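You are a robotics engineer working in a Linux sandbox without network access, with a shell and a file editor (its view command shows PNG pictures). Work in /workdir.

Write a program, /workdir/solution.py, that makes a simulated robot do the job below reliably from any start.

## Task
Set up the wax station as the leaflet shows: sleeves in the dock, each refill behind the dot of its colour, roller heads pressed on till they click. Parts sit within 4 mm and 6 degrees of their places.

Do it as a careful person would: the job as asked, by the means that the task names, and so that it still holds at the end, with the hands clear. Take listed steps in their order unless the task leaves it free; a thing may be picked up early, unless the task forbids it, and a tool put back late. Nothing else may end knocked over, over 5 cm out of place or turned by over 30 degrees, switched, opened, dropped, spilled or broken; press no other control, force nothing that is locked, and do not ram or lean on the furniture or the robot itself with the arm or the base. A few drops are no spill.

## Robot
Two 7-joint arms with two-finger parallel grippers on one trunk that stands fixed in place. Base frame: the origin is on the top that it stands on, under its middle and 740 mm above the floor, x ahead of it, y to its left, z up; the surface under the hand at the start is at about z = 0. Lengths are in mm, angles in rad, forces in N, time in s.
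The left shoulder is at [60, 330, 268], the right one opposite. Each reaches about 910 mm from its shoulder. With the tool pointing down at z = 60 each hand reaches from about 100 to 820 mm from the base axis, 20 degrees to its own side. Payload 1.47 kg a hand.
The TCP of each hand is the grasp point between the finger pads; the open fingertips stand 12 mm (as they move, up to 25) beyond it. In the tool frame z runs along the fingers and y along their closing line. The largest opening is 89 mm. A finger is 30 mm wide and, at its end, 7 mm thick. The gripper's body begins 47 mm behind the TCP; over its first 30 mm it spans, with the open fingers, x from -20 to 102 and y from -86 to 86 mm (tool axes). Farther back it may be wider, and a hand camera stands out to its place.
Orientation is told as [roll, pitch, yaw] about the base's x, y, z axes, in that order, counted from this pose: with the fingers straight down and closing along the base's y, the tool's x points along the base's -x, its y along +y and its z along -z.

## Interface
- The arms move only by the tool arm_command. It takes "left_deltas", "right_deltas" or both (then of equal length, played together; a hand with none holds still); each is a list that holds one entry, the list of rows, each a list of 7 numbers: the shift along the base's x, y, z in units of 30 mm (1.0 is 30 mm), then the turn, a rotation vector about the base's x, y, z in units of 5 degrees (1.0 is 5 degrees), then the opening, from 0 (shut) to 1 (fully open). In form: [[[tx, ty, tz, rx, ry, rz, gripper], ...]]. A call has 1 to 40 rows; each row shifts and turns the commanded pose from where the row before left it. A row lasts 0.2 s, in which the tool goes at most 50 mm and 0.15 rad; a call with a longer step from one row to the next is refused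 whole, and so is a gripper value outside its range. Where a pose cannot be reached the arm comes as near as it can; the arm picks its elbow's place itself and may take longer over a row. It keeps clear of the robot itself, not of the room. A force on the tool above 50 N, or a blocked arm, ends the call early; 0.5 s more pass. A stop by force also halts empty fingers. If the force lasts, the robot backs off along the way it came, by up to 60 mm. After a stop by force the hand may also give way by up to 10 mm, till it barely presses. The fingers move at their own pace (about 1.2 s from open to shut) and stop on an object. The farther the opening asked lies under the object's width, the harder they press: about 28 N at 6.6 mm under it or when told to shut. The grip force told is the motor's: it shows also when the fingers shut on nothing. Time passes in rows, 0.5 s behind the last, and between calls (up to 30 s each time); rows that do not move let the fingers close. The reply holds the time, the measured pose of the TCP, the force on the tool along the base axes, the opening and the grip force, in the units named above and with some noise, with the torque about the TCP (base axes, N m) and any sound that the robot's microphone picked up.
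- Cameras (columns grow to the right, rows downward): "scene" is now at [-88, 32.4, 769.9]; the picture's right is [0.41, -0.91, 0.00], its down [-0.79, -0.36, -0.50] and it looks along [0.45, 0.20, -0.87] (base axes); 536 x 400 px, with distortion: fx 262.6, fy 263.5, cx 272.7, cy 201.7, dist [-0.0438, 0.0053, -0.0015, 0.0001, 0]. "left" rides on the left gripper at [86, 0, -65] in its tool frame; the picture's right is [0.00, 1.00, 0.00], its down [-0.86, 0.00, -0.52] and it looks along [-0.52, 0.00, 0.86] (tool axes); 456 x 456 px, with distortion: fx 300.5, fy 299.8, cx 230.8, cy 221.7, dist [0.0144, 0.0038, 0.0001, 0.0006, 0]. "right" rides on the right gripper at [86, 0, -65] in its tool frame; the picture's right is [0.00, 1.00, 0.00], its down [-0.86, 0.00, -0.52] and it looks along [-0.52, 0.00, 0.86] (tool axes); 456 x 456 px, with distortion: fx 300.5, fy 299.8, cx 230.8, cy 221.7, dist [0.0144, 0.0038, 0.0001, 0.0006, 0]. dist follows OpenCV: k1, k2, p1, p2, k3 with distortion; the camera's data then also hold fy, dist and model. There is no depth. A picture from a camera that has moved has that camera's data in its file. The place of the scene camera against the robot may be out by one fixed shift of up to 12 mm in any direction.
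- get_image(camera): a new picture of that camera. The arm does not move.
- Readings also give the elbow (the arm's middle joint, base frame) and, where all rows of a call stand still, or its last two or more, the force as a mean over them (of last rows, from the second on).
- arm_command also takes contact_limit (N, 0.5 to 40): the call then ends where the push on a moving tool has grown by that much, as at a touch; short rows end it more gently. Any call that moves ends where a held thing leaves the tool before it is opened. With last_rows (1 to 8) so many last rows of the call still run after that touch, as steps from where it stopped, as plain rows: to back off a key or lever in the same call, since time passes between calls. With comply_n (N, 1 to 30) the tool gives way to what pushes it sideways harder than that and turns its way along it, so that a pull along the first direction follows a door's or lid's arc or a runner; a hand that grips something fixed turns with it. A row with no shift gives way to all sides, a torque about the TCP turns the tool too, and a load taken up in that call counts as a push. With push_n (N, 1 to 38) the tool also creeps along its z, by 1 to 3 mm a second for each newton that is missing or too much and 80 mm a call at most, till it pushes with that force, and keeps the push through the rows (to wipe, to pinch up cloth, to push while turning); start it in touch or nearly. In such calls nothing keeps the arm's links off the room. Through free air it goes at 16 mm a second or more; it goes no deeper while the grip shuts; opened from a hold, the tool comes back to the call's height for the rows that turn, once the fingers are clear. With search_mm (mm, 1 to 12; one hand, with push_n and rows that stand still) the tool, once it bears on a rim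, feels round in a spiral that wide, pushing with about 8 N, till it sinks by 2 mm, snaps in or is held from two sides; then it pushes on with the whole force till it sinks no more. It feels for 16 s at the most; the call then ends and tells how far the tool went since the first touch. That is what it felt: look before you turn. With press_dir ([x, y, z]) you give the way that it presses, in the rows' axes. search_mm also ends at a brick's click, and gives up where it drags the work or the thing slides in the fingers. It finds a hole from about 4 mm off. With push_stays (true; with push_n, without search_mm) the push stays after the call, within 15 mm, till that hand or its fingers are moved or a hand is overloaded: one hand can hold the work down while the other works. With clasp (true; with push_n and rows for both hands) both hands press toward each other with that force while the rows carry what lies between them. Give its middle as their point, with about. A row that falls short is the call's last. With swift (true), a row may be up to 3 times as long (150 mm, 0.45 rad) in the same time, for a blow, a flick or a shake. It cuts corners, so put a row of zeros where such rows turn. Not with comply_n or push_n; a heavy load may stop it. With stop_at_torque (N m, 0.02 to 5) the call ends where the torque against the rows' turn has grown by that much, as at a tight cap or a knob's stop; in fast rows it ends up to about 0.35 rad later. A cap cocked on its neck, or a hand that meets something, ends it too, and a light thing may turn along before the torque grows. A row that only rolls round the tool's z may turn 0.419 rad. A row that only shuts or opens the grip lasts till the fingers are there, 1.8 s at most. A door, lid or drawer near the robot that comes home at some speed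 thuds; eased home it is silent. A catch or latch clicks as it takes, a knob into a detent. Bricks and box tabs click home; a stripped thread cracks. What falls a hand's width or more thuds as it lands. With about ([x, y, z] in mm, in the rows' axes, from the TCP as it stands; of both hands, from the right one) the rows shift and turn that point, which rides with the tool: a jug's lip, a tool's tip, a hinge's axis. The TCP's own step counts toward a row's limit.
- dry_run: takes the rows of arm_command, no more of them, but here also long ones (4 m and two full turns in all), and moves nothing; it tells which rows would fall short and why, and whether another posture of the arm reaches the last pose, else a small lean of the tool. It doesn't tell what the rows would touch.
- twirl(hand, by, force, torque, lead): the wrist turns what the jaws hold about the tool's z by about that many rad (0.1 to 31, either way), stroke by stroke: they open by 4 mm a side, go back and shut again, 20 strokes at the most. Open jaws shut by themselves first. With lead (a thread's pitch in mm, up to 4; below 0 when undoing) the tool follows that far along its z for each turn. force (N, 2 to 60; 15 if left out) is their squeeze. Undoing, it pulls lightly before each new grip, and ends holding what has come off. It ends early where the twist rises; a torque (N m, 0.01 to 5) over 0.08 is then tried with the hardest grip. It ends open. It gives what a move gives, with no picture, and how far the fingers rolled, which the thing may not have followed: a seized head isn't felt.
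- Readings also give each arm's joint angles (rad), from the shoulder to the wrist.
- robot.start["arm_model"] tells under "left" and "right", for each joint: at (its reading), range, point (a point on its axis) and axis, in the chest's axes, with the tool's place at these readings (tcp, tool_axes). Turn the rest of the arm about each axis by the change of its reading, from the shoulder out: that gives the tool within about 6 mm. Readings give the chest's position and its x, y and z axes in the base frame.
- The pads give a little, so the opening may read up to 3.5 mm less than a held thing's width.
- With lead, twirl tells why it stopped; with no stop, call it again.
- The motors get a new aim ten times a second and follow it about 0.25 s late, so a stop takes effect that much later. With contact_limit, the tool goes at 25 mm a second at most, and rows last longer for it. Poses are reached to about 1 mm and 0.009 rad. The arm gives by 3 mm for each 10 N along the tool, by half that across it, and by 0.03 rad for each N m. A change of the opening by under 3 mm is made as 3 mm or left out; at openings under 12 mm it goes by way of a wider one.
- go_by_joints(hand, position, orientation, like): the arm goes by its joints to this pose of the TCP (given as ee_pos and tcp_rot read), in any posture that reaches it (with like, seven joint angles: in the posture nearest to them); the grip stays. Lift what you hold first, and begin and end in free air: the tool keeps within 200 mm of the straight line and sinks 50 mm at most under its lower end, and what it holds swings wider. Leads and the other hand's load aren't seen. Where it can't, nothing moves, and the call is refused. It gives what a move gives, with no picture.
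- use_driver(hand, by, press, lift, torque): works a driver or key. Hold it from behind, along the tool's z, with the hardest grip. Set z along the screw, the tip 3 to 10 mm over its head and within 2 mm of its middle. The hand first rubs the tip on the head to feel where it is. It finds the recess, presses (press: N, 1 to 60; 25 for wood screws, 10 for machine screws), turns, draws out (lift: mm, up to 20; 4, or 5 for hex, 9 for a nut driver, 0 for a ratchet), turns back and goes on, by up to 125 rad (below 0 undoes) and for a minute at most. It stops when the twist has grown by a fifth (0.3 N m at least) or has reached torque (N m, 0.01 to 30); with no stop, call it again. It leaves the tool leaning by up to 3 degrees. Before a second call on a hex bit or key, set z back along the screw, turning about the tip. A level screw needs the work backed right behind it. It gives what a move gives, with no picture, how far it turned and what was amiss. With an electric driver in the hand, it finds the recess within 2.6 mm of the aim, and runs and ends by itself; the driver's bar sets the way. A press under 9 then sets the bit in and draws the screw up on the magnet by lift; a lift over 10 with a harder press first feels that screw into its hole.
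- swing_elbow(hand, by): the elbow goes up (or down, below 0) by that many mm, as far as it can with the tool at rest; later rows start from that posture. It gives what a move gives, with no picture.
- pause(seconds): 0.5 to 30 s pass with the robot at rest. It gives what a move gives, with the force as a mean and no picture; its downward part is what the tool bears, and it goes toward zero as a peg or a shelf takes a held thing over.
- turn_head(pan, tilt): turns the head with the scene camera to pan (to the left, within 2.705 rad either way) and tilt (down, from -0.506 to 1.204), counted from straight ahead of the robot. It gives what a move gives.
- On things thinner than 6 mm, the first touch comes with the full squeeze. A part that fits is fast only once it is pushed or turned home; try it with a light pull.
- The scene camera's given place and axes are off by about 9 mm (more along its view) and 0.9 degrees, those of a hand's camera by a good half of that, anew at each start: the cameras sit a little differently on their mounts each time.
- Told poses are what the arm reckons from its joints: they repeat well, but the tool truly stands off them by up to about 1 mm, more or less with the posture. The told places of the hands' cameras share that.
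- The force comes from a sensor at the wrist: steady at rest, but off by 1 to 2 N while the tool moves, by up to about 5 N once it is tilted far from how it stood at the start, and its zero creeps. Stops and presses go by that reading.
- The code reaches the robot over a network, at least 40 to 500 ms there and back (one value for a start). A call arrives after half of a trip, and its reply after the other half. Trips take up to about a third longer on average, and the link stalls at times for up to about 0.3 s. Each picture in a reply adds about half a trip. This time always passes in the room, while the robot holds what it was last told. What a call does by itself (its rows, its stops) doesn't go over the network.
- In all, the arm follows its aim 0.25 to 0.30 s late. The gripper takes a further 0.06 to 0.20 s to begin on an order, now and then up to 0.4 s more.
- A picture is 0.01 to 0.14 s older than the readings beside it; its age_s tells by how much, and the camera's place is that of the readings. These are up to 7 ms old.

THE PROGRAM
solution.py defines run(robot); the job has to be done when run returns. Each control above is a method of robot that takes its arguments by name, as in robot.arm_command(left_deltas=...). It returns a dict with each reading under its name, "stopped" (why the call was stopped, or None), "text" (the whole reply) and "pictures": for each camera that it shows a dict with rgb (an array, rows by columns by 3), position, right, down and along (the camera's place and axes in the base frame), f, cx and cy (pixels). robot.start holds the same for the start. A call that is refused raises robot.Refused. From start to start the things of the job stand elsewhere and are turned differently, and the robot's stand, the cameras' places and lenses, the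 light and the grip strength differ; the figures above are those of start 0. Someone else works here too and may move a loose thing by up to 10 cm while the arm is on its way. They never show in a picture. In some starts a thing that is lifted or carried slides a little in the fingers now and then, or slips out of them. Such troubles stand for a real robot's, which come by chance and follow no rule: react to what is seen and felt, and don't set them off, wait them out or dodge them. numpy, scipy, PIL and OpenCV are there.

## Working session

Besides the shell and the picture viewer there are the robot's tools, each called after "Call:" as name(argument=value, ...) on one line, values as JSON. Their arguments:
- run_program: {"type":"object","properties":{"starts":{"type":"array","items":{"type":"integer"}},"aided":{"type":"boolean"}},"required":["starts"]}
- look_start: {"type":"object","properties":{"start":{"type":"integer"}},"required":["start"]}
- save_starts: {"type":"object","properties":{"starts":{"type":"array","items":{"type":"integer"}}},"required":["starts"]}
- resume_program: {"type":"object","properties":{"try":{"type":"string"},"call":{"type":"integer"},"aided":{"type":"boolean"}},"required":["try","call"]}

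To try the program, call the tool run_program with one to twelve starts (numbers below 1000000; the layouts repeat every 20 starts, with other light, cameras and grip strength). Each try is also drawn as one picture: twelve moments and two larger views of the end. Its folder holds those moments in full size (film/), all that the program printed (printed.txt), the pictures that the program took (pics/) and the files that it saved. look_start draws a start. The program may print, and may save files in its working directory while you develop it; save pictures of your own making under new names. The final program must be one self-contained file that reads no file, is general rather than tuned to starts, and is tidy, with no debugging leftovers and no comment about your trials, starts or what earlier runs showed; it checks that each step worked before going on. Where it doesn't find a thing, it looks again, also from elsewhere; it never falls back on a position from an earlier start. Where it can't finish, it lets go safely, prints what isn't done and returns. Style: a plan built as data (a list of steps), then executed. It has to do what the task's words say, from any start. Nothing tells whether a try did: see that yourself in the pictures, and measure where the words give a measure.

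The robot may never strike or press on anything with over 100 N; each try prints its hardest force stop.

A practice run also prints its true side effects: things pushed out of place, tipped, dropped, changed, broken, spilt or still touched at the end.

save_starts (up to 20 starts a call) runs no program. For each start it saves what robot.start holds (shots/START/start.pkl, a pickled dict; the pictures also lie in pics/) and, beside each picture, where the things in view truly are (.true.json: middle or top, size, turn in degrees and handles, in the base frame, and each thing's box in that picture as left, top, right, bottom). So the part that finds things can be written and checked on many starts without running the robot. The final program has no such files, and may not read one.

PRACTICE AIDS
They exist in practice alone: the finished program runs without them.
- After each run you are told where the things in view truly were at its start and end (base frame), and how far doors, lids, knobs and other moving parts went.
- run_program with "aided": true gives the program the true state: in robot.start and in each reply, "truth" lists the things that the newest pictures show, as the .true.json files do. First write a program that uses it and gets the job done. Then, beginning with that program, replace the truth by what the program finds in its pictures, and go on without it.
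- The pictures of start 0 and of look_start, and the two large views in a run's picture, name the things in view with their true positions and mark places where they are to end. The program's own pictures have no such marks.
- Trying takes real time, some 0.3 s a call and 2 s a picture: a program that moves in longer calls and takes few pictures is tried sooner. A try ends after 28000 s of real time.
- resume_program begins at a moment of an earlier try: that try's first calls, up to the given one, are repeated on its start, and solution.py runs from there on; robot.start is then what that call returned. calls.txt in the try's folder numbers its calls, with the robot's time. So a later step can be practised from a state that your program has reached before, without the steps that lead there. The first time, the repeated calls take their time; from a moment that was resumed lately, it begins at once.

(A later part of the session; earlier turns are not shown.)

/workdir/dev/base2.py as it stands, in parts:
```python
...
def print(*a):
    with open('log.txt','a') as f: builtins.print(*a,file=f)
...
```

Call:
run_program(starts=[1,2,3,4,7,10,11,12,14,16,17,18], aided=true)

```text
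start 1: the program ran to its end; ended at 485 s after 314 calls; force stops 0; side effects: none; picture: runs/007_start1/film.png
truly, at the start (base frame, mm): wax heater dock middle [383.0, 78.0, 23.0], turned -101.0 degrees; heater sleeve middle [320.0, 458.0, 56.0], turned -90.0 degrees; honey wax refill middle [364.0, -201.0, 66.0], turned -90.0 degrees; heater sleeve middle [325.0, 361.0, 56.0], turned -147.0 degrees; aloe wax refill middle [365.0, -273.0, 66.0], turned -90.0 degrees; heater sleeve middle [320.0, 282.0, 56.0], turned -90.0 degrees; berry wax refill middle [364.0, -129.0, 66.0], turned -90.0 degrees; roller head middle [284.0, -122.0, 21.0], turned -90.0 degrees; roller head middle [274.0, -197.0, 21.0], turned -172.0 degrees; roller head middle [291.0, -259.0, 21.0], turned -116.0 degrees; wax station leaflet middle [588.0, 74.0, 133.0], turned -91.0 degrees; wax refill board middle [324.0, -202.0, 15.0], turned -90.0 degrees
truly, at the end (base frame, mm): wax heater dock middle [383.0, 78.0, 23.0], turned -101.0 degrees; heater sleeve middle [405.0, 153.0, 68.0], turned -101.0 degrees; honey wax refill middle [404.0, 153.0, 88.0], turned -101.0 degrees; heater sleeve middle [391.0, 77.0, 68.0], turned -101.0 degrees; aloe wax refill middle [390.0, 77.0, 88.0], turned -101.0 degrees; heater sleeve middle [376.0, 0.0, 68.0], turned -101.0 degrees; berry wax refill middle [375.0, 0.0, 88.0], turned -101.0 degrees; roller head middle [404.0, 153.0, 153.0], turned -101.0 degrees; roller head middle [390.0, 77.0, 153.0], turned 79.0 degrees; roller head middle [375.0, 0.0, 153.0], turned -101.0 degrees; wax station leaflet middle [588.0, 74.0, 133.0], turned -91.0 degrees; wax refill board middle [325.0, -202.0, 15.0], turned -90.0 degrees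; heater sleeve board middle [320.0, 370.0, 3.0], turned -90.0 degrees

start 2: the program ran to its end; ended at 366 s after 274 calls; force stops 0; side effects: none; picture: runs/007_start2/film.png
truly, at the start (base frame, mm): wax heater dock middle [349.0, 135.0, 23.0], turned -91.0 degrees; heater sleeve middle [308.0, 540.0, 56.0], turned 38.0 degrees; honey wax refill middle [360.0, -140.0, 66.0], turned -90.0 degrees; heater sleeve middle [320.0, 420.0, 56.0], turned -90.0 degrees; aloe wax refill middle [360.0, -212.0, 66.0], turned -90.0 degrees; heater sleeve middle [320.0, 332.0, 56.0], turned -90.0 degrees; berry wax refill middle [360.0, -68.0, 66.0], turned -90.0 degrees; roller head middle [280.0, -60.0, 21.0], turned -90.0 degrees; roller head middle [280.0, -140.0, 21.0], turned -90.0 degrees; roller head middle [298.0, -235.0, 21.0], turned 76.0 degrees; wax station leaflet middle [582.0, 129.0, 133.0], turned -92.0 degrees; wax refill board middle [320.0, -140.0, 15.0], turned -90.0 degrees
truly, at the end (base frame, mm): wax heater dock middle [349.0, 135.0, 23.0], turned -91.0 degrees; heater sleeve middle [358.0, 212.0, 68.0], turned 89.0 degrees; honey wax refill middle [358.0, 213.0, 88.0], turned -91.0 degrees; heater sleeve middle [357.0, 135.0, 68.0], turned -91.0 degrees; aloe wax refill middle [356.0, 136.0, 88.0], turned -91.0 degrees; heater sleeve middle [355.0, 57.0, 68.0], turned -92.0 degrees; berry wax refill middle [354.0, 58.0, 88.0], turned -92.0 degrees; roller head middle [358.0, 213.0, 153.0], turned -91.0 degrees; roller head middle [357.0, 136.0, 153.0], turned -91.0 degrees; roller head middle [354.0, 58.0, 153.0], turned 89.0 degrees; wax station leaflet middle [582.0, 129.0, 133.0], turned -92.0 degrees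; wax refill board middle [320.0, -140.0, 15.0], turned -90.0 degrees; heater sleeve board middle [320.0, 420.0, 3.0], turned -90.0 degrees

start 3: the program ran to its end; ended at 537 s after 309 calls; force stops 0; side effects: none; picture: runs/007_start3/film.png
truly, at the start (base frame, mm): wax heater dock middle [335.0, 175.0, 23.0], turned -79.0 degrees; heater sleeve middle [306.0, 563.0, 56.0], turned 151.0 degrees; honey wax refill middle [369.0, -100.0, 66.0], turned -85.0 degrees; heater sleeve middle [320.0, 470.0, 56.0], turned -90.0 degrees; aloe wax refill middle [375.0, -172.0, 66.0], turned -85.0 degrees; heater sleeve middle [317.0, 369.0, 56.0], turned 11.0 degrees; berry wax refill middle [363.0, -29.0, 66.0], turned -85.0 degrees; roller head middle [282.0, -28.0, 21.0], turned -85.0 degrees; roller head middle [289.0, -107.0, 21.0], turned -85.0 degrees; roller head middle [296.0, -187.0, 21.0], turned -85.0 degrees; wax station leaflet middle [558.0, 188.0, 133.0], turned -91.0 degrees; wax refill board middle [329.0, -104.0, 15.0], turned -85.0 degrees
truly, at the end (base frame, mm): wax heater dock middle [335.0, 175.0, 23.0], turned -79.0 degrees; heater sleeve middle [328.0, 253.0, 68.0], turned 101.0 degrees; honey wax refill middle [327.0, 254.0, 88.0], turned -79.0 degrees; heater sleeve middle [344.0, 176.0, 68.0], turned -79.0 degrees; aloe wax refill middle [344.0, 176.0, 88.0], turned -79.0 degrees; heater sleeve middle [358.0, 101.0, 68.0], turned -79.0 degrees; berry wax refill middle [358.0, 101.0, 88.0], turned -79.0 degrees; roller head middle [327.0, 254.0, 153.0], turned -79.0 degrees; roller head middle [344.0, 176.0, 153.0], turned -79.0 degrees; roller head middle [358.0, 101.0, 153.0], turned -79.0 degrees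; wax station leaflet middle [558.0, 188.0, 133.0], turned -91.0 degrees; wax refill board middle [329.0, -104.0, 15.0], turned -85.0 degrees; heater sleeve board middle [321.0, 469.0, 3.0], turned -90.0 degrees

start 4: the program ran to its end; ended at 331 s after 256 calls; force stops 0; side effects: none; picture: runs/007_start4/film.png
truly, at the start (base frame, mm): wax heater dock middle [383.0, 184.0, 23.0], turned -95.0 degrees; heater sleeve middle [295.0, 554.0, 56.0], turned -76.0 degrees; honey wax refill middle [360.0, -90.0, 66.0], turned -90.0 degrees; heater sleeve middle [326.0, 484.0, 56.0], turned 12.0 degrees; aloe wax refill middle [360.0, -162.0, 66.0], turned -90.0 degrees; heater sleeve middle [337.0, 383.0, 56.0], turned -76.0 degrees; berry wax refill middle [360.0, -18.0, 66.0], turned -90.0 degrees; roller head middle [280.0, -10.0, 21.0], turned -90.0 degrees; roller head middle [280.0, -90.0, 21.0], turned -90.0 degrees; roller head middle [280.0, -170.0, 21.0], turned -90.0 degrees; wax station leaflet middle [567.0, 144.0, 133.0], turned -89.0 degrees; wax refill board middle [320.0, -90.0, 15.0], turned -90.0 degrees; heater sleeve board middle [316.0, 469.0, 3.0], turned -76.0 degrees
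truly, at the end (base frame, mm): wax heater dock middle [382.0, 184.0, 23.0], turned -95.0 degrees; heater sleeve middle [396.0, 261.0, 68.0], turned -95.0 degrees; honey wax refill middle [395.0, 261.0, 88.0], turned -95.0 degrees; heater sleeve middle [390.0, 183.0, 68.0], turned -95.0 degrees; aloe wax refill middle [389.0, 184.0, 88.0], turned -95.0 degrees; heater sleeve middle [383.0, 105.0, 68.0], turned -95.0 degrees; berry wax refill middle [383.0, 105.0, 88.0], turned -95.0 degrees; roller head middle [396.0, 261.0, 153.0], turned -95.0 degrees; roller head middle [389.0, 184.0, 153.0], turned -95.0 degrees; roller head middle [383.0, 105.0, 153.0], turned -95.0 degrees; wax station leaflet middle [567.0, 144.0, 133.0], turned -89.0 degrees; wax refill board middle [320.0, -90.0, 15.0], turned -90.0 degrees; heater sleeve board middle [316.0, 469.0, 3.0], turned -76.0 degrees

start 7: the program ran to its end; ended at 379 s after 269 calls; force stops 0; side effects: none; picture: runs/007_start7/film.png
truly, at the start (base frame, mm): wax heater dock middle [346.0, 184.0, 23.0], turned -85.0 degrees; heater sleeve middle [305.0, 549.0, 56.0], turned 5.0 degrees; honey wax refill middle [360.0, -90.0, 66.0], turned -90.0 degrees; heater sleeve middle [320.0, 470.0, 56.0], turned -90.0 degrees; aloe wax refill middle [360.0, -162.0, 66.0], turned -90.0 degrees; heater sleeve middle [321.0, 362.0, 56.0], turned 105.0 degrees; berry wax refill middle [360.0, -18.0, 66.0], turned -90.0 degrees; roller head middle [280.0, -10.0, 21.0], turned -90.0 degrees; roller head middle [291.0, -86.0, 21.0], turned 85.0 degrees; roller head middle [280.0, -170.0, 21.0], turned -90.0 degrees; wax station leaflet middle [530.0, 174.0, 133.0], turned -92.0 degrees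; wax refill board middle [320.0, -90.0, 15.0], turned -90.0 degrees; heater sleeve board middle [320.0, 470.0, 3.0], turned -90.0 degrees
truly, at the end (base frame, mm): wax heater dock middle [346.0, 184.0, 23.0], turned -85.0 degrees; heater sleeve middle [346.0, 262.0, 68.0], turned -85.0 degrees; honey wax refill middle [345.0, 263.0, 88.0], turned -85.0 degrees; heater sleeve middle [353.0, 185.0, 68.0], turned -85.0 degrees; aloe wax refill middle [353.0, 184.0, 88.0], turned -85.0 degrees; heater sleeve middle [361.0, 107.0, 68.0], turned 95.0 degrees; berry wax refill middle [360.0, 107.0, 88.0], turned -85.0 degrees; roller head middle [346.0, 263.0, 153.0], turned -85.0 degrees; roller head middle [353.0, 185.0, 153.0], turned 95.0 degrees; roller head middle [360.0, 107.0, 153.0], turned -85.0 degrees; wax station leaflet middle [530.0, 174.0, 133.0], turned -92.0 degrees; wax refill board middle [320.0, -90.0, 15.0], turned -90.0 degrees; heater sleeve board middle [320.0, 470.0, 3.0], turned -90.0 degrees

start 10: the program ran to its end; ended at 405 s after 274 calls; force stops 0; side effects: none; picture: runs/007_start10/film.png
truly, at the start (base frame, mm): wax heater dock middle [381.0, 188.0, 23.0], turned -86.0 degrees; heater sleeve middle [313.0, 569.0, 56.0], turned -94.0 degrees; honey wax refill middle [360.0, -90.0, 66.0], turned -90.0 degrees; heater sleeve middle [327.0, 491.0, 56.0], turned -166.0 degrees; aloe wax refill middle [360.0, -162.0, 66.0], turned -90.0 degrees; heater sleeve middle [296.0, 406.0, 56.0], turned -130.0 degrees; berry wax refill middle [360.0, -18.0, 66.0], turned -90.0 degrees; roller head middle [280.0, -10.0, 21.0], turned -90.0 degrees; roller head middle [280.0, -90.0, 21.0], turned -90.0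 degrees; roller head middle [295.0, -189.0, 21.0], turned -179.0 degrees; wax station leaflet middle [561.0, 188.0, 133.0], turned -91.0 degrees; wax refill board middle [320.0, -90.0, 15.0], turned -90.0 degrees
truly, at the end (base frame, mm): wax heater dock middle [381.0, 188.0, 23.0], turned -86.0 degrees; heater sleeve middle [383.0, 266.0, 68.0], turned -85.0 degrees; honey wax refill middle [382.0, 266.0, 88.0], turned -85.0 degrees; heater sleeve middle [388.0, 188.0, 68.0], turned 94.0 degrees; aloe wax refill middle [388.0, 188.0, 88.0], turned -86.0 degrees; heater sleeve middle [394.0, 110.0, 68.0], turned -86.0 degrees; berry wax refill middle [394.0, 111.0, 88.0], turned -86.0 degrees; roller head middle [382.0, 266.0, 153.0], turned -86.0 degrees; roller head middle [388.0, 188.0, 153.0], turned -86.0 degrees; roller head middle [394.0, 111.0, 153.0], turned 94.0 degrees; wax station leaflet middle [561.0, 188.0, 133.0], turned -91.0 degrees; wax refill board middle [320.0, -90.0, 15.0], turned -90.0 degrees; heater sleeve board middle [307.0, 481.0, 3.0], turned -94.0 degrees

start 11: the program ran to its end; ended at 361 s after 268 calls; force stops 0; side effects: none; picture: runs/007_start11/film.png
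truly, at the start (base frame, mm): wax heater dock middle [371.0, 192.0, 23.0], turned -109.0 degrees; heater sleeve middle [320.0, 558.0, 56.0], turned -90.0 degrees; honey wax refill middle [374.0, -93.0, 66.0], turned -85.0 degrees; heater sleeve middle [320.0, 470.0, 56.0], turned -90.0 degrees; aloe wax refill middle [381.0, -165.0, 66.0], turned -85.0 degrees; heater sleeve middle [300.0, 373.0, 56.0], turned -157.0 degrees; berry wax refill middle [368.0, -22.0, 66.0], turned -85.0 degrees; roller head middle [287.0, -21.0, 21.0], turned -85.0 degrees; roller head middle [295.0, -101.0, 21.0], turned -85.0 degrees; roller head middle [302.0, -180.0, 21.0], turned -85.0 degrees; wax station leaflet middle [580.0, 188.0, 133.0], turned -92.0 degrees; wax refill board middle [335.0, -97.0, 15.0], turned -85.0 degrees; heater sleeve board middle [320.0, 470.0, 3.0], turned -90.0 degrees
truly, at the end (base frame, mm): wax heater dock middle [371.0, 192.0, 23.0], turned -109.0 degrees; heater sleeve middle [404.0, 264.0, 68.0], turned -109.0 degrees; honey wax refill middle [403.0, 265.0, 88.0], turned -109.0 degrees; heater sleeve middle [378.0, 189.0, 68.0], turned -109.0 degrees; aloe wax refill middle [377.0, 189.0, 88.0], turned -109.0 degrees; heater sleeve middle [353.0, 116.0, 68.0], turned -109.0 degrees; berry wax refill middle [352.0, 116.0, 88.0], turned -109.0 degrees; roller head middle [403.0, 265.0, 153.0], turned -109.0 degrees; roller head middle [378.0, 189.0, 153.0], turned -109.0 degrees; roller head middle [353.0, 116.0, 153.0], turned -109.0 degrees; wax station leaflet middle [580.0, 188.0, 133.0], turned -92.0 degrees; heater sleeve board middle [320.0, 470.0, 3.0], turned -90.0 degrees; wax refill board middle [335.0, -97.0, 15.0], turned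 -85.0 degrees

start 12: the program ran to its end; ended at 410 s after 274 calls; force stops 0; side effects: none; picture: runs/007_start12/film.png
truly, at the start (base frame, mm): wax heater dock middle [358.0, 201.0, 23.0], turned -87.0 degrees; heater sleeve middle [320.0, 558.0, 56.0], turned -90.0 degrees; honey wax refill middle [360.0, -90.0, 66.0], turned -90.0 degrees; heater sleeve middle [331.0, 475.0, 56.0], turned 176.0 degrees; aloe wax refill middle [360.0, -162.0, 66.0], turned -90.0 degrees; heater sleeve middle [327.0, 397.0, 56.0], turned 43.0 degrees; berry wax refill middle [360.0, -18.0, 66.0], turned -90.0 degrees; roller head middle [280.0, -10.0, 21.0], turned -90.0 degrees; roller head middle [280.0, -90.0, 21.0], turned -90.0 degrees; roller head middle [280.0, -170.0, 21.0], turned -90.0 degrees; wax station leaflet middle [566.0, 240.0, 133.0], turned -91.0 degrees; wax refill board middle [320.0, -90.0, 15.0], turned -90.0 degrees; heater sleeve board middle [320.0, 470.0, 3.0], turned -90.0 degrees
truly, at the end (base frame, mm): wax heater dock middle [358.0, 201.0, 23.0], turned -87.0 degrees; heater sleeve middle [362.0, 279.0, 68.0], turned -88.0 degrees; honey wax refill middle [361.0, 280.0, 88.0], turned -88.0 degrees; heater sleeve middle [365.0, 202.0, 68.0], turned 93.0 degrees; aloe wax refill middle [364.0, 202.0, 88.0], turned -87.0 degrees; heater sleeve middle [369.0, 123.0, 68.0], turned 93.0 degrees; berry wax refill middle [368.0, 123.0, 88.0], turned -87.0 degrees; roller head middle [362.0, 280.0, 153.0], turned -87.0 degrees; roller head middle [364.0, 202.0, 153.0], turned -87.0 degrees; roller head middle [368.0, 123.0, 153.0], turned -87.0 degrees; wax station leaflet middle [566.0, 240.0, 133.0], turned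 -91.0 degrees; heater sleeve board middle [320.0, 470.0, 3.0], turned -90.0 degrees; wax refill board middle [320.0, -90.0, 15.0], turned -90.0 degrees

start 14: the program ran to its end; ended at 467 s after 324 calls; force stops 1, the hardest at 50 N; side effects: none; picture: runs/007_start14/film.png
truly, at the start (base frame, mm): wax heater dock middle [347.0, 172.0, 23.0], turned -83.0 degrees; heater sleeve middle [320.0, 558.0, 56.0], turned -90.0 degrees; honey wax refill middle [360.0, -90.0, 66.0], turned -90.0 degrees; heater sleeve middle [314.0, 492.0, 56.0], turned -176.0 degrees; aloe wax refill middle [360.0, -162.0, 66.0], turned -90.0 degrees; heater sleeve middle [320.0, 382.0, 56.0], turned -90.0 degrees; berry wax refill middle [360.0, -18.0, 66.0], turned -90.0 degrees; roller head middle [280.0, -10.0, 21.0], turned -90.0 degrees; roller head middle [280.0, -90.0, 21.0], turned -90.0 degrees; roller head middle [280.0, -170.0, 21.0], turned -90.0 degrees; wax refill board middle [320.0, -90.0, 15.0], turned -90.0 degrees; wax station leaflet middle [560.0, 278.0, 133.0], turned -100.0 degrees
truly, at the end (base frame, mm): wax heater dock middle [347.0, 172.0, 23.0], turned -83.0 degrees; heater sleeve middle [345.0, 251.0, 68.0], turned -83.0 degrees; honey wax refill middle [345.0, 252.0, 88.0], turned -83.0 degrees; heater sleeve middle [354.0, 173.0, 68.0], turned 97.0 degrees; aloe wax refill middle [354.0, 174.0, 88.0], turned -83.0 degrees; heater sleeve middle [365.0, 95.0, 68.0], turned -83.0 degrees; berry wax refill middle [365.0, 94.0, 88.0], turned -83.0 degrees; roller head middle [345.0, 252.0, 153.0], turned -83.0 degrees; roller head middle [354.0, 174.0, 153.0], turned -83.0 degrees; roller head middle [30.0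, -168.0, 13.0], turned -134.0 degrees; wax station leaflet middle [560.0, 278.0, 133.0], turned -100.0 degrees; wax refill board middle [320.0, -90.0, 15.0], turned -90.0 degrees; heater sleeve board middle [320.0, 470.0, 3.0], turned -90.0 degrees

start 16: the program ran to its end; ended at 459 s after 276 calls; force stops 0; side effects: none; picture: runs/007_start16/film.png
truly, at the start (base frame, mm): wax heater dock middle [300.0, 191.0, 23.0], turned -70.0 degrees; heater sleeve middle [270.0, 558.0, 56.0], turned -90.0 degrees; honey wax refill middle [310.0, -90.0, 66.0], turned -90.0 degrees; heater sleeve middle [259.0, 476.0, 56.0], turned 174.0 degrees; aloe wax refill middle [310.0, -162.0, 66.0], turned -90.0 degrees; heater sleeve middle [270.0, 382.0, 56.0], turned -90.0 degrees; berry wax refill middle [310.0, -18.0, 66.0], turned -90.0 degrees; roller head middle [230.0, -10.0, 21.0], turned -90.0 degrees; roller head middle [230.0, -90.0, 21.0], turned -90.0 degrees; roller head middle [230.0, -170.0, 21.0], turned -90.0 degrees; wax station leaflet middle [523.0, 183.0, 133.0], turned -90.0 degrees; wax refill board middle [270.0, -90.0, 15.0], turned -90.0 degrees; heater sleeve board middle [270.0, 470.0, 3.0], turned -90.0 degrees
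truly, at the end (base frame, mm): wax heater dock middle [300.0, 190.0, 23.0], turned -70.0 degrees; heater sleeve middle [280.0, 267.0, 68.0], turned -70.0 degrees; honey wax refill middle [279.0, 267.0, 88.0], turned -70.0 degrees; heater sleeve middle [308.0, 193.0, 68.0], turned 110.0 degrees; aloe wax refill middle [309.0, 193.0, 88.0], turned -70.0 degrees; heater sleeve middle [333.0, 120.0, 68.0], turned -70.0 degrees; berry wax refill middle [333.0, 121.0, 88.0], turned -70.0 degrees; roller head middle [279.0, 267.0, 153.0], turned -70.0 degrees; roller head middle [309.0, 193.0, 153.0], turned -70.0 degrees; roller head middle [333.0, 121.0, 153.0], turned -70.0 degrees; wax station leaflet middle [523.0, 183.0, 133.0], turned -90.0 degrees; wax refill board middle [270.0, -90.0, 15.0], turned -90.0 degrees; heater sleeve board middle [270.0, 470.0, 3.0], turned -90.0 degrees

start 17: the program ran to its end; ended at 352 s after 269 calls; force stops 0; side effects: none; picture: runs/007_start17/film.png
truly, at the start (base frame, mm): wax heater dock middle [277.0, 196.0, 23.0], turned -89.0 degrees; heater sleeve middle [231.0, 553.0, 56.0], turned 56.0 degrees; honey wax refill middle [289.0, -94.0, 66.0], turned -78.0 degrees; heater sleeve middle [220.0, 470.0, 56.0], turned -90.0 degrees; aloe wax refill middle [305.0, -165.0, 66.0], turned -78.0 degrees; heater sleeve middle [220.0, 382.0, 56.0], turned -90.0 degrees; berry wax refill middle [274.0, -24.0, 66.0], turned -78.0 degrees; roller head middle [194.0, -33.0, 21.0], turned -78.0 degrees; roller head middle [211.0, -112.0, 21.0], turned -78.0 degrees; roller head middle [228.0, -190.0, 21.0], turned -78.0 degrees; wax station leaflet middle [479.0, 155.0, 133.0], turned -94.0 degrees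; wax refill board middle [250.0, -103.0, 15.0], turned -78.0 degrees
truly, at the end (base frame, mm): wax heater dock middle [277.0, 196.0, 23.0], turned -89.0 degrees; heater sleeve middle [283.0, 274.0, 68.0], turned 91.0 degrees; honey wax refill middle [282.0, 274.0, 88.0], turned -89.0 degrees; heater sleeve middle [284.0, 197.0, 68.0], turned -89.0 degrees; aloe wax refill middle [284.0, 196.0, 88.0], turned -89.0 degrees; heater sleeve middle [286.0, 118.0, 68.0], turned -89.0 degrees; berry wax refill middle [286.0, 118.0, 88.0], turned -89.0 degrees; roller head middle [282.0, 274.0, 153.0], turned -89.0 degrees; roller head middle [284.0, 196.0, 153.0], turned -89.0 degrees; roller head middle [286.0, 118.0, 153.0], turned -89.0 degrees; wax station leaflet middle [479.0, 155.0, 133.0], turned -94.0 degrees; heater sleeve board middle [220.0, 470.0, 3.0], turned -90.0 degrees; wax refill board middle [250.0, -103.0, 15.0], turned -78.0 degrees

start 18: the program ran to its end; ended at 374 s after 274 calls; force stops 0; side effects: none; picture: runs/007_start18/film.png
truly, at the start (base frame, mm): wax heater dock middle [308.0, 94.0, 23.0], turned -94.0 degrees; heater sleeve middle [281.0, 482.0, 56.0], turned 156.0 degrees; honey wax refill middle [310.0, -190.0, 66.0], turned -90.0 degrees; heater sleeve middle [253.0, 356.0, 56.0], turned 18.0 degrees; aloe wax refill middle [310.0, -262.0, 66.0], turned -90.0 degrees; heater sleeve middle [270.0, 282.0, 56.0], turned -90.0 degrees; berry wax refill middle [310.0, -118.0, 66.0], turned -90.0 degrees; roller head middle [230.0, -110.0, 21.0], turned -90.0 degrees; roller head middle [221.0, -195.0, 21.0], turned -33.0 degrees; roller head middle [230.0, -270.0, 21.0], turned -90.0 degrees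; wax station leaflet middle [502.0, 136.0, 133.0], turned -87.0 degrees; wax refill board middle [270.0, -190.0, 15.0], turned -90.0 degrees
truly, at the end (base frame, mm): wax heater dock middle [308.0, 94.0, 23.0], turned -94.0 degrees; heater sleeve middle [321.0, 171.0, 68.0], turned 86.0 degrees; honey wax refill middle [320.0, 172.0, 88.0], turned -94.0 degrees; heater sleeve middle [315.0, 93.0, 68.0], turned -94.0 degrees; aloe wax refill middle [315.0, 93.0, 88.0], turned -94.0 degrees; heater sleeve middle [309.0, 16.0, 68.0], turned -94.0 degrees; berry wax refill middle [309.0, 17.0, 88.0], turned -94.0 degrees; roller head middle [320.0, 172.0, 153.0], turned -94.0 degrees; roller head middle [315.0, 93.0, 153.0], turned -94.0 degrees; roller head middle [309.0, 17.0, 153.0], turned -94.0 degrees; wax station leaflet middle [502.0, 136.0, 133.0], turned -87.0 degrees; heater sleeve board middle [270.0, 370.0, 3.0], turned -90.0 degrees; wax refill board middle [270.0, -190.0, 15.0], turned -90.0 degrees
```

```bash
cd /workdir; grep -E "MOVED|DROPPED|left the tool|thud" runs/007*/log.txt | sed 's/  */ /g; s/,//g; s/runs.007_//; s/.log.txt//' | cut -c1-260
```

```text
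start1:None t 48.1 at [320.1 282.7 200.4] err [0. 0. 0.] F [-0.2 0.2 0.3] T [-0.04 -0.03 0.01] gap 8.0 1.5 ['stopped in row 5 (left hand): the held thing left the tool; the commanded pose is now the measured one']
start1:DROPPED {'name': 'heater sleeve' 'centre': [321.0 284.0 56.0] 'size': [62.0 38.0 100.0] 'yaw': -89.0 'tilt': 0 'foot_top_z': [6.0 106.0] 'held': True}
start1:None t 263.7 at [ 363.3 -129.1 219.5] err [0. 0. 0.] F [-0.4 0.2 0. ] T [-0.03 -0.06 0.01] gap 0.0 17.2 ['stopped in row 5 (left hand): the held thing left the tool; the commanded pose is now the measured one']
start1:DROPPED {'name': 'berry wax refill' 'centre': [365.0 -129.0 66.0] 'size': [49.0 23.0 116.0] 'yaw': -90.0 'tilt': 0 'foot_top_z': [8.0 124.0] 'held': True}
start1:None t 287.1 at [ 364.2 -129.1 266. ] err [0. 0. 0.] F [-0.2 0.3 0.4] T [-0.06 -0.01 0.01] gap 0.0 20.0 ['stopped in row 7 (left hand): the held thing left the tool; the commanded pose is now the measured one']
start1:DROPPED {'name': 'berry wax refill' 'centre': [365.0 -130.0 66.0] 'size': [49.0 23.0 116.0] 'yaw': -91.0 'tilt': 0 'foot_top_z': [8.0 124.0] 'held': True}
start14:None t 90.1 at [314.2 491.7 160. ] err [0. 0. 0.] F [ 0.3 0.3 -0.1] T [-0.03 0.06 0.0] gap 13.6 1.3 ['stopped in row 3 (left hand): the held thing left the tool; the commanded pose is now the measured one']
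start14:DROPPED {'name': 'heater sleeve' 'centre': [309.0 466.0 56.0] 'size': [62.0 38.0 100.0] 'yaw': -175.0 'tilt': 0 'foot_top_z': [6.0 106.0] 'held': True}
start14:None t 160.2 at [317.9 557. 189.3] err [0. 0. 0.] F [ 0.1 0.3 -0.2] T [-0.05 0.03 0.0] gap 0.0 17.5 ['stopped in row 5 (left hand): the held thing left the tool; the commanded pose is now the measured one']
start14:DROPPED {'name': 'heater sleeve' 'centre': [320.0 558.0 56.0] 'size': [62.0 38.0 100.0] 'yaw': -85.0 'tilt': 0 'foot_top_z': [6.0 106.0] 'held': True}
start14:MOVED hover 422.3 roller head [280.0 -170.0 21.0] -90.0 -> [311.0 -118.0 21.0] -85.0 0
start14:None t 431.7 at [ 311.3 -118.1 300.4] err [ 0.3 -0.1 0.4] F [0.1 0.1 0.1] T [-0.02 0.02 -0.02] gap 88.7 0.8 ['heard: thud']
start14:DROPPED {'name': 'roller head' 'centre': [309.0 -150.0 21.0] 'size': [51.0 25.0 30.0] 'yaw': 105.0 'tilt': 0 'foot_top_z': [6.0 36.0] 'held': True}
start14:None t 454.1 at [ 308.7 -149.9 300.1] err [-0.2 0.4 0.1] F [0.1 0. 0.2] T [0.0 0.01 -0.01] gap 88.7 0.0 ['heard: thud' 'stops so far: 1 the hardest at 50 N']
start14:DROPPED {'name': 'roller head' 'centre': [30.0 -168.0 13.0] 'size': [51.0 25.0 30.0] 'yaw': -134.0 'tilt': 90 'foot_top_z': [0.0 25.0] 'held': True}
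start16:MOVED hover 354.0 roller head [230.0 -90.0 21.0] -90.0 -> [233.0 -25.0 21.0] -93.0 0
start3:DROPPED {'name': 'heater sleeve' 'centre': [318.0 368.0 56.0] 'size': [62.0 38.0 100.0] 'yaw': 11.0 'tilt': 0 'foot_top_z': [6.0 106.0] 'held': True}
start3:None t 266.9 at [ 374.7 -172. 219.3] err [0. 0. 0.] F [-0.3 0.4 -0.2] T [-0.08 -0.05 -0.01] gap 0.0 16.8 ['hardest press of base trunk or arm so far: 56 N' 'stops so far: 5' 'stopped in row 5 (left hand): the held thing left the tool; the commanded pose
start3:DROPPED {'name': 'aloe wax refill' 'centre': [375.0 -173.0 66.0] 'size': [49.0 23.0 116.0] 'yaw': -85.0 'tilt': 0 'foot_top_z': [8.0 124.0] 'held': True}
```

```bash
cd /workdir; f(){ sed 's/  */ /g; s/,//g; s/runs.007_//; s/.log.txt//; s/ T \[[^]]*\]//; s/ err \[[^]]*\]//' | cut -c1-330; }; head -7 runs/007_start3/log.txt | f; echo; tail -7 runs/007_start14/log.txt | grep -v DROPPED | f; echo; grep -h PRESS runs/007*/log.txt | f | sed 's/.*at \[/[/; s/gap 2[0-9.]* //; s/.hardest.*far: 5.//' | paste - - - | cut -c1-200; grep -h inhand runs/007*/log.txt | f | awk '{printf "%s %s %s; ", $2,$(NF-1),$NF} NR%9==0{print ""}'
```

```text
None t 41.5 at [299.5 288.5 216.6] F [-0.1 -0.3 0. ] gap 88.8 0.0 ['the left forearm leant on something up to 32 N' 'stops so far: 1' 'stopped in row 15 (left hand): the arm was blocked (forearm on something outside); the commanded pose is now the measured one']
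None t 44.4 at [299.3 290.8 231.4] F [-0.3 -0.2 -0.1] gap 88.8 0.1 ['the left forearm leant on something up to 47 N' 'hardest press of base trunk or arm so far: 44 N' 'stops so far: 2' 'stopped in row 2 (left hand): the arm was blocked (forearm on something outside); the commanded pose is now the measured one']
None t 45.9 at [299.7 295.1 229.6] F [-0.1 -0.3 0.1] gap 64.0 0.0 ['the left forearm leant on something up to 24 N' 'hardest press of base trunk or arm so far: 44 N' 'stops so far: 3' 'stopped in row 3 (left hand): the arm was blocked (forearm on something outside); the commanded pose is now the measured one']
None t 48.6 at [301.9 297.2 245.7] F [ 0.6 -0.1 -0.2] gap 54.0 0.0 ['the left forearm leant on something up to 60 N' 'hardest press of base trunk or arm so far: 56 N' 'stops so far: 4' 'stopped in row 2 (left hand): the arm was blocked (forearm on something outside); the commanded pose is now the measured one']
None t 50.3 at [304. 306.4 234.9] F [ 0. -0.5 0. ] gap 54.0 0.0 ['the left forearm leant on something up to 50 N' 'hardest press of base trunk or arm so far: 56 N' 'stops so far: 5' 'stopped in row 4 (left hand): the arm was blocked (forearm on something outside); the commanded pose is now the measured one']
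None t 52.5 at [304.4 306.5 234.6] F [-0.1 -0.3 0. ] gap 0.0 19.9 ['the left forearm leant on something up to 18 N' 'hardest press of base trunk or arm so far: 56 N' 'stops so far: 5']
None t 53.7 at [304.4 306.5 234.6] F [ 0.1 -0.2 0. ] gap 0.0 19.7 ['the left forearm leant on something up to 17 N' 'hardest press of base trunk or arm so far: 56 N' 'stops so far: 5']

None t 452.2 at [ 308.4 -150.2 225.8] F [-0.2 -0.1 0. ] gap 14.8 27.8 ['stops so far: 1 the hardest at 50 N']
None t 454.1 at [ 308.7 -149.9 300.1] F [0.1 0. 0.2] gap 88.7 0.0 ['heard: thud' 'stops so far: 1 the hardest at 50 N']
None t 457.3 at [ 54.1 -139.2 226.3] F [-0.1 0. 0.6] gap 88.7 0.0 ['stops so far: 1 the hardest at 50 N']
None t 460.7 at [ 5.4 -139.1 226.5] F [-0.1 0.1 0.3] gap 88.7 0.1 ['stops so far: 1 the hardest at 50 N']
None t 462.0 at [ 5.4 -139.2 229.9] F [0. 0.4 0.2] gap 88.7 0.1 ['stops so far: 1 the hardest at 50 N']
None t 466.5 at [295.8 172.3 271.3] F [0. 0.2 0. ] gap 88.7 0.1 ['stops so far: 1 the hardest at 50 N']

[407.8 149.7 165.7] F [-7.3 8.9 36.9] 27.8 ['heard: snap']	[392.6 74.1 166. ] F [-3.1 6.5 32.3] 28.5 ['heard: snap']	[377.6 -2.5 166.7] F [-1.4 9.5 34.4] 27.7 ['heard: snap']
[386.7 264.6 166.1] F [-9.4 2.5 31.5] 28.0 ['heard: snap']	[392. 188.5 166. ] F [-9. 4.2 34. ] 28.1 ['heard: snap']	[397.9 107.4 166.2] F [-5.6 4.8 31.3] 27.6 ['heard: snap']
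[408.3 263.6 166.2] F [-8.6 -0.1 33.8] 27.3 ['heard: snap']	[383.5 186.5 167.7] F [-7.1 2.6 33.3] 27.2 ['heard: snap']	[357.5 114.2 166.5] F [-7. 5.8 33.7] 28.1 ['heard: snap']
[366.5 278.9 166.8] F [-5.8 2. 31.7] 27.7 ['heard: snap']	[370.1 200.7 166.8] F [-9.6 4.1 34.4] 27.8 ['heard: snap']	[373.3 122. 166.6] F [-8.1 7.1 35.5] 27.2 ['heard: snap']
[349.8 249.6 166.6] F [-5.9 4.1 33.1] 27.8 ['heard: snap']	[359.8 171.9 166.6] F [-6.2 6. 35.3] 27.9 ['heard: snap']	[285.4 267. 166.4] F [-10.4 3.5 34.6] 27.9 ['heard: snap']
[310.9 191.4 166.4] F [-0.8 0. -0.7] 27.7 ['heard: snap']	[336.9 119.2 163.8] F [-4.1 6.6 32.2] 27.2 ['heard: snap']	[289.4 275.3 166.3] F [-8. 2.1 33.5] 28.0 ['heard: snap']
[288.6 195. 166.4] F [-6.9 6.5 35.2] 28.4 ['heard: snap']	[289.1 114.2 163. ] F [-4.4 9.1 32.1] 28.0 ['heard: snap']	[325.3 169.2 166.7] F [-5.9 6.2 33.9] 27.5 ['heard: snap']
[318.1 91. 166.8] F [-4.2 8.3 32.7] 27.7 ['heard: snap']	[313.1 14.1 166.8] F [-6.3 8.5 35.1] 28.2 ['heard: snap']	[362.8 211.2 165.7] F [-6.6 3.6 32.8] 27.7 ['heard: snap']
[359.1 132. 166.1] F [-6.2 7.4 36.4] 28.1 ['heard: snap']	[357. 56.2 166.4] F [-3.3 6.8 33.9] 28.3 ['heard: snap']	[333.5 251.8 166.5] F [-6.6 4.6 34.4] 27.6 ['heard: snap' ]
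[345.5 174.6 169.6] F [-1.2 1.8 2.2] 28.0 ['heard: snap' ]	[361.4 98.8 166.3] F [-9.3 8.3 32.9] 28.5 ['heard: snap' ]	[400.8 259.6 166.3] F [-7.8 1.6 31.7] 28.0 ['heard: snap']
[395. 181.4 167. ] F [-5.1 4.3 31.6] 28.0 ['heard: snap']	[386.5 103.7 166.7] F [-4.9 7.7 32.1] 28.2 ['heard: snap']	[352. 262.5 166.7] F [-7.6 2.5 35.5] 27.7 ['heard: snap']
[358. 183.6 166.4] F [-8.2 6.1 34.4] 27.8 ['heard: snap']	[362.9 104.5 165.1] F [-6.1 10. 35.6] 27.6 ['heard: snap']	
heater -41.4] 0; heater -41.3] 0; heater -41.9] 0; honey -62.5] 0; aloe -58.3] 1; berry -58.7] 0; roller -13.3] 0; roller -13.4] 0; roller -14.8] 0; 
heater -42.4] 0; heater -42.3] 0; heater -41.8] 1; honey -57.8] 1; aloe -58.6] 0; berry ] 1; roller -12.9] 0; roller -13.9] 0; roller -13.3] 0; 
heater -41.7] 0; heater -41.4] 0; heater -41.8] 0; honey -62.8] 0; aloe -59.2] 1; berry -64.2] 0; roller -14.9] 0; roller -14.3] 0; roller -14.3] 0; 
heater -42.2] 0; heater -42.1] 1; heater -42.7] 0; honey -59.8] 0; aloe -58.2] 0; berry -59.1] 0; roller -14.1] 0; roller -14.8] 0; roller -14.9] 0; 
heater -42.6] 0; heater -41.6] 0; heater -42.3] 0; honey -65.5] 0; aloe -58.5] 0; berry -59.2] 0; roller -14.8] 0; roller -13.9] 0; heater -43.2] 0; 
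heater -41.7] 0; heater -41.1] 0; honey -59.6] 0; aloe -58.9] 0; berry -58.9] 0; roller -14.3] 1; roller -14.8] 0; roller -14.2] 0; heater -41.7] 0; 
heater -42.3] 0; heater -42.2] 1; honey -59.1] 0; aloe -58.5] 0; berry -59.3] 0; roller -13.7] 0; roller -13.8] 0; roller -13.8] 0; heater -42.2] 1; 
heater -42.1] 0; heater ] 0; honey -58.8] 0; aloe -59.8] 0; berry ] 1; roller -14.2] 0; roller -14.8] 0; roller -13.6] 0; heater -42.1] 0; 
heater -42.7] 0; heater -41.4] 1; honey ] 0; aloe -58.4] 0; berry -59.3] 0; roller -13.8] 0; roller -13.7] 0; roller -14.6] 0; heater ] 1; 
heater ] 0; heater -42.2] 0; honey -58.8] 0; aloe -58.1] 1; berry -58.8] 0; roller -14.6] 0; roller -17.4] 0; roller -13.5] 0; heater -41.4] 0; 
heater ] 0; heater -42.6] 1; honey -58.9] 0; aloe -58.9] 0; berry -58.4] 0; roller -13.5] 0; roller -14.2] 0; roller -14.5] 0; heater -41.7] 0; 
heater -41.7] 0; heater -46.7] 0; honey -58.2] 0; aloe -58.6] 0; berry -58.7] 1; roller -13.7] 0; roller -15.9] 0; roller -13.8] 0; 
```

View /workdir/runs/007_start3/film.png

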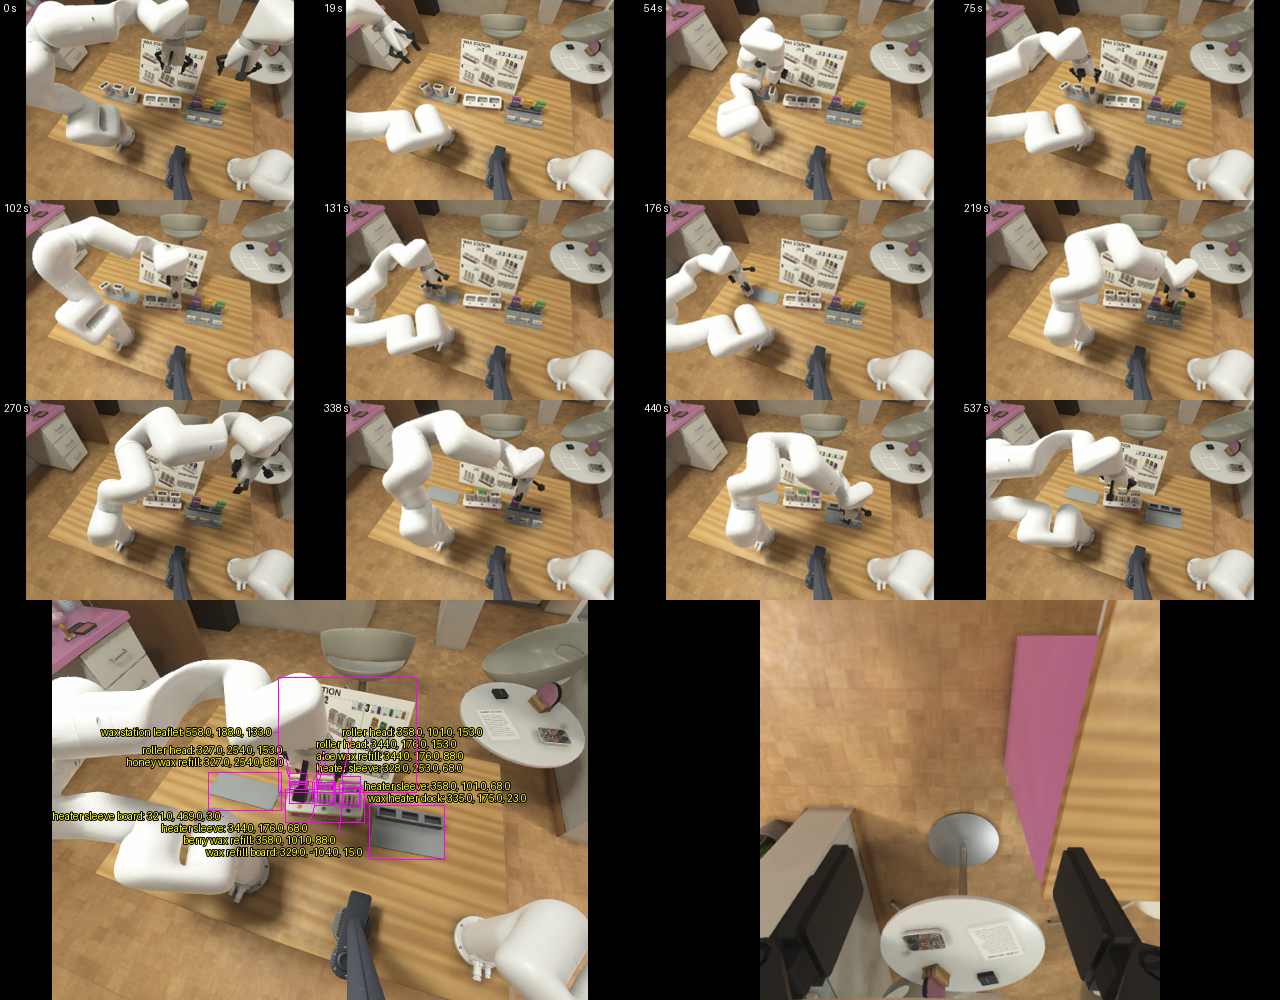

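```bash
cd /workdir; f(){ sed 's/  */ /g; s/,//g; s/runs.007_//; s/.log.txt//; s/ T \[[^]]*\]//; s/ err \[[^]]*\]//' | cut -c1-250; }; tail -14 runs/007_start14/log.txt | head -7 | grep -v DROPPED | f; grep -h "INS roller" runs/007*/log.txt | f | sed 's/INS roller off//; s/ e \[[^]]*\] \[[^]]*\]//; s/ t .*//' | paste - - - - - -; python3 - <<'EOF'
import json,glob
for s in (14,16):
    M=json.load(open(f'runs/007_start{s}/meta.json')); P=sorted(glob.glob(f'runs/007_start{s}/pics/*.png'))[3:]
    print(len(M),len(P))
    for m,p in list(zip(M,P))[-16:]:
        if m['tag'] in('near','hover','lost'): print(p[-12:],m['tag'],m['t'],m['pos'],[t['centre'] for t in m['truth'] if t['name']=='roller head' and t['centre'][2]<30])
EOF
```

```text
PRESS t 408.3 at [359.8 171.9 166.6] F [-6.2 6. 35.3] gap 25.2 27.9 ['heard: snap']
END roller head [ -0.9 1. 153. ] 0
MOVED hover 422.3 roller head [280.0 -170.0 21.0] -90.0 -> [311.0 -118.0 21.0] -85.0 0
None t 431.7 at [ 311.3 -118.1 300.4] F [0.1 0.1 0.1] gap 88.7 0.8 ['heard: thud']
None t 448.3 at [ 308.9 -150.3 46.7] F [0.2 0.1 0.7] gap 41.7 0.0 ['stops so far: 1 the hardest at 50 N' 'stopped in row 4 (left hand): the force on the tool passed its limit at 50 N (the readings are from after the stop); the commanded pose is now t
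None t 449.9 at [ 309.5 -150.7 49.1] F [0.2 0.8 4.8] gap 14.8 28.2 ['stops so far: 1 the hardest at 50 N']
 [ 2.3 -2.1] left 7.2	 [ 0. -0.] left 3.8	 [-0. -0.5] left 3.3	 [ 1.3 -1.4] left 8.1	 [ 0. -0.] left 7.9	 [ 0.1 -0.7] left 3.4
 [-2. 1.3] left 7.6	 [-0. 0.] left 5.7	 [-1.7 -1.4] left 6.7	 [-0. -0.] left 3.7	 [-0.7 1. ] left 6.4	 [ 0.5 -1.3] left 6.3
 [-2.2 1.4] left 4.0	 [2.2 1.9] left 8.2	 [0. 0.] left 5.1	 [0.5 0.2] left 4.5	 [ 1.2 -1.4] left 8.8	 [ 0. -0.] left 4.7
 [-1.9 -1.1] left 8.3	 [-0. -0.] left 4.1	 [-2.1 0.4] left 7.0	 [-0. 0.] left 6.9	 [1.4 1.1] left 4.2	 [ 0.8 -0.6] left 8.5
 [ 0. -0.] left 7.4	 [-1.1 -1.8] left 8.0	 [-0. -0.] left 4.8	 [1.7 0.3] left 5.0	 [ 2. -1.1] left 8.3	 [ 0. -0.] left 3.9
 [ 0.2 -2.4] left 6.1	 [2.2 2. ] left 8.2	 [0. 0.] left 6.1	 [-2.1 -1.1] left 5.3	 [-0.7 1.2] left 8.0	 [-0. 0.] left 4.9
 [-0.4 2. ] left 7.5	 [-0. 0.] left 5.0	 [ 1.7 -2.3] left 7.1	 [ 0. -0.] left 3.5	 [-1.1 1.3] left 5.2	 [-0.3 1.6] left 7.8
 [-0. 0.] left 6.2	 [-1.6 1. ] left 7.8	 [-0. 0.] left 7.7	 [2.2 0.8] left 3.7	 [ 1.2 -0. ] left 6.7	 [ 0. -0.] left 4.5
 [-0.3 0.7] left 5.7	 [-1.5 -0.7] left 5.4	 [1.5 1.2] left 8.0	 [0. 0.] left 7.0	 [-0.9 1.8] left 7.3	 [-0. 0.] left 6.3
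 [-0.7 -0.8] left 4.6					
82 82
331_left.png near 417.8 [252.1, -137.4, 189.0] [[280.0, -170.0, 21.0]]
334_left.png hover 422.3 [279.3, -170.0, 80.7] [[311.0, -118.0, 21.0]]
341_left.png lost 431.7 [311.3, -118.1, 300.4] [[309.0, -150.0, 21.0]]
42_scene.png lost 431.7 [311.3, -118.1, 300.4] [[309.0, -150.0, 21.0]]
344_left.png lost 434.7 [333.7, -122.0, 234.9] [[309.0, -150.0, 21.0]]
346_left.png lost 438.1 [284.8, -122.0, 234.6] [[309.0, -150.0, 21.0]]
349_left.png near 440.9 [273.4, -125.4, 190.2] [[309.0, -150.0, 21.0]]
352_left.png hover 445.0 [309.0, -150.2, 81.0] [[309.0, -150.0, 21.0]]
358_left.png lost 454.1 [308.7, -149.9, 300.1] [[30.0, -168.0, 13.0]]
59_scene.png lost 454.1 [308.7, -149.9, 300.1] [[30.0, -168.0, 13.0]]
361_left.png lost 457.3 [54.1, -139.2, 226.3] [[30.0, -168.0, 13.0]]
363_left.png lost 460.7 [5.4, -139.1, 226.5] [[30.0, -168.0, 13.0]]
64 64
249_left.png near 349.4 [202.7, -57.5, 189.1] [[230.0, -90.0, 21.0], [230.0, -170.0, 21.0]]
253_left.png hover 354.0 [230.3, -89.8, 80.0] [[233.0, -25.0, 21.0], [230.0, -170.0, 21.0]]
285_left.png near 405.1 [201.6, -136.8, 189.1] [[230.0, -170.0, 21.0]]
288_left.png hover 409.8 [229.7, -169.6, 79.9] [[230.0, -170.0, 21.0]]
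```

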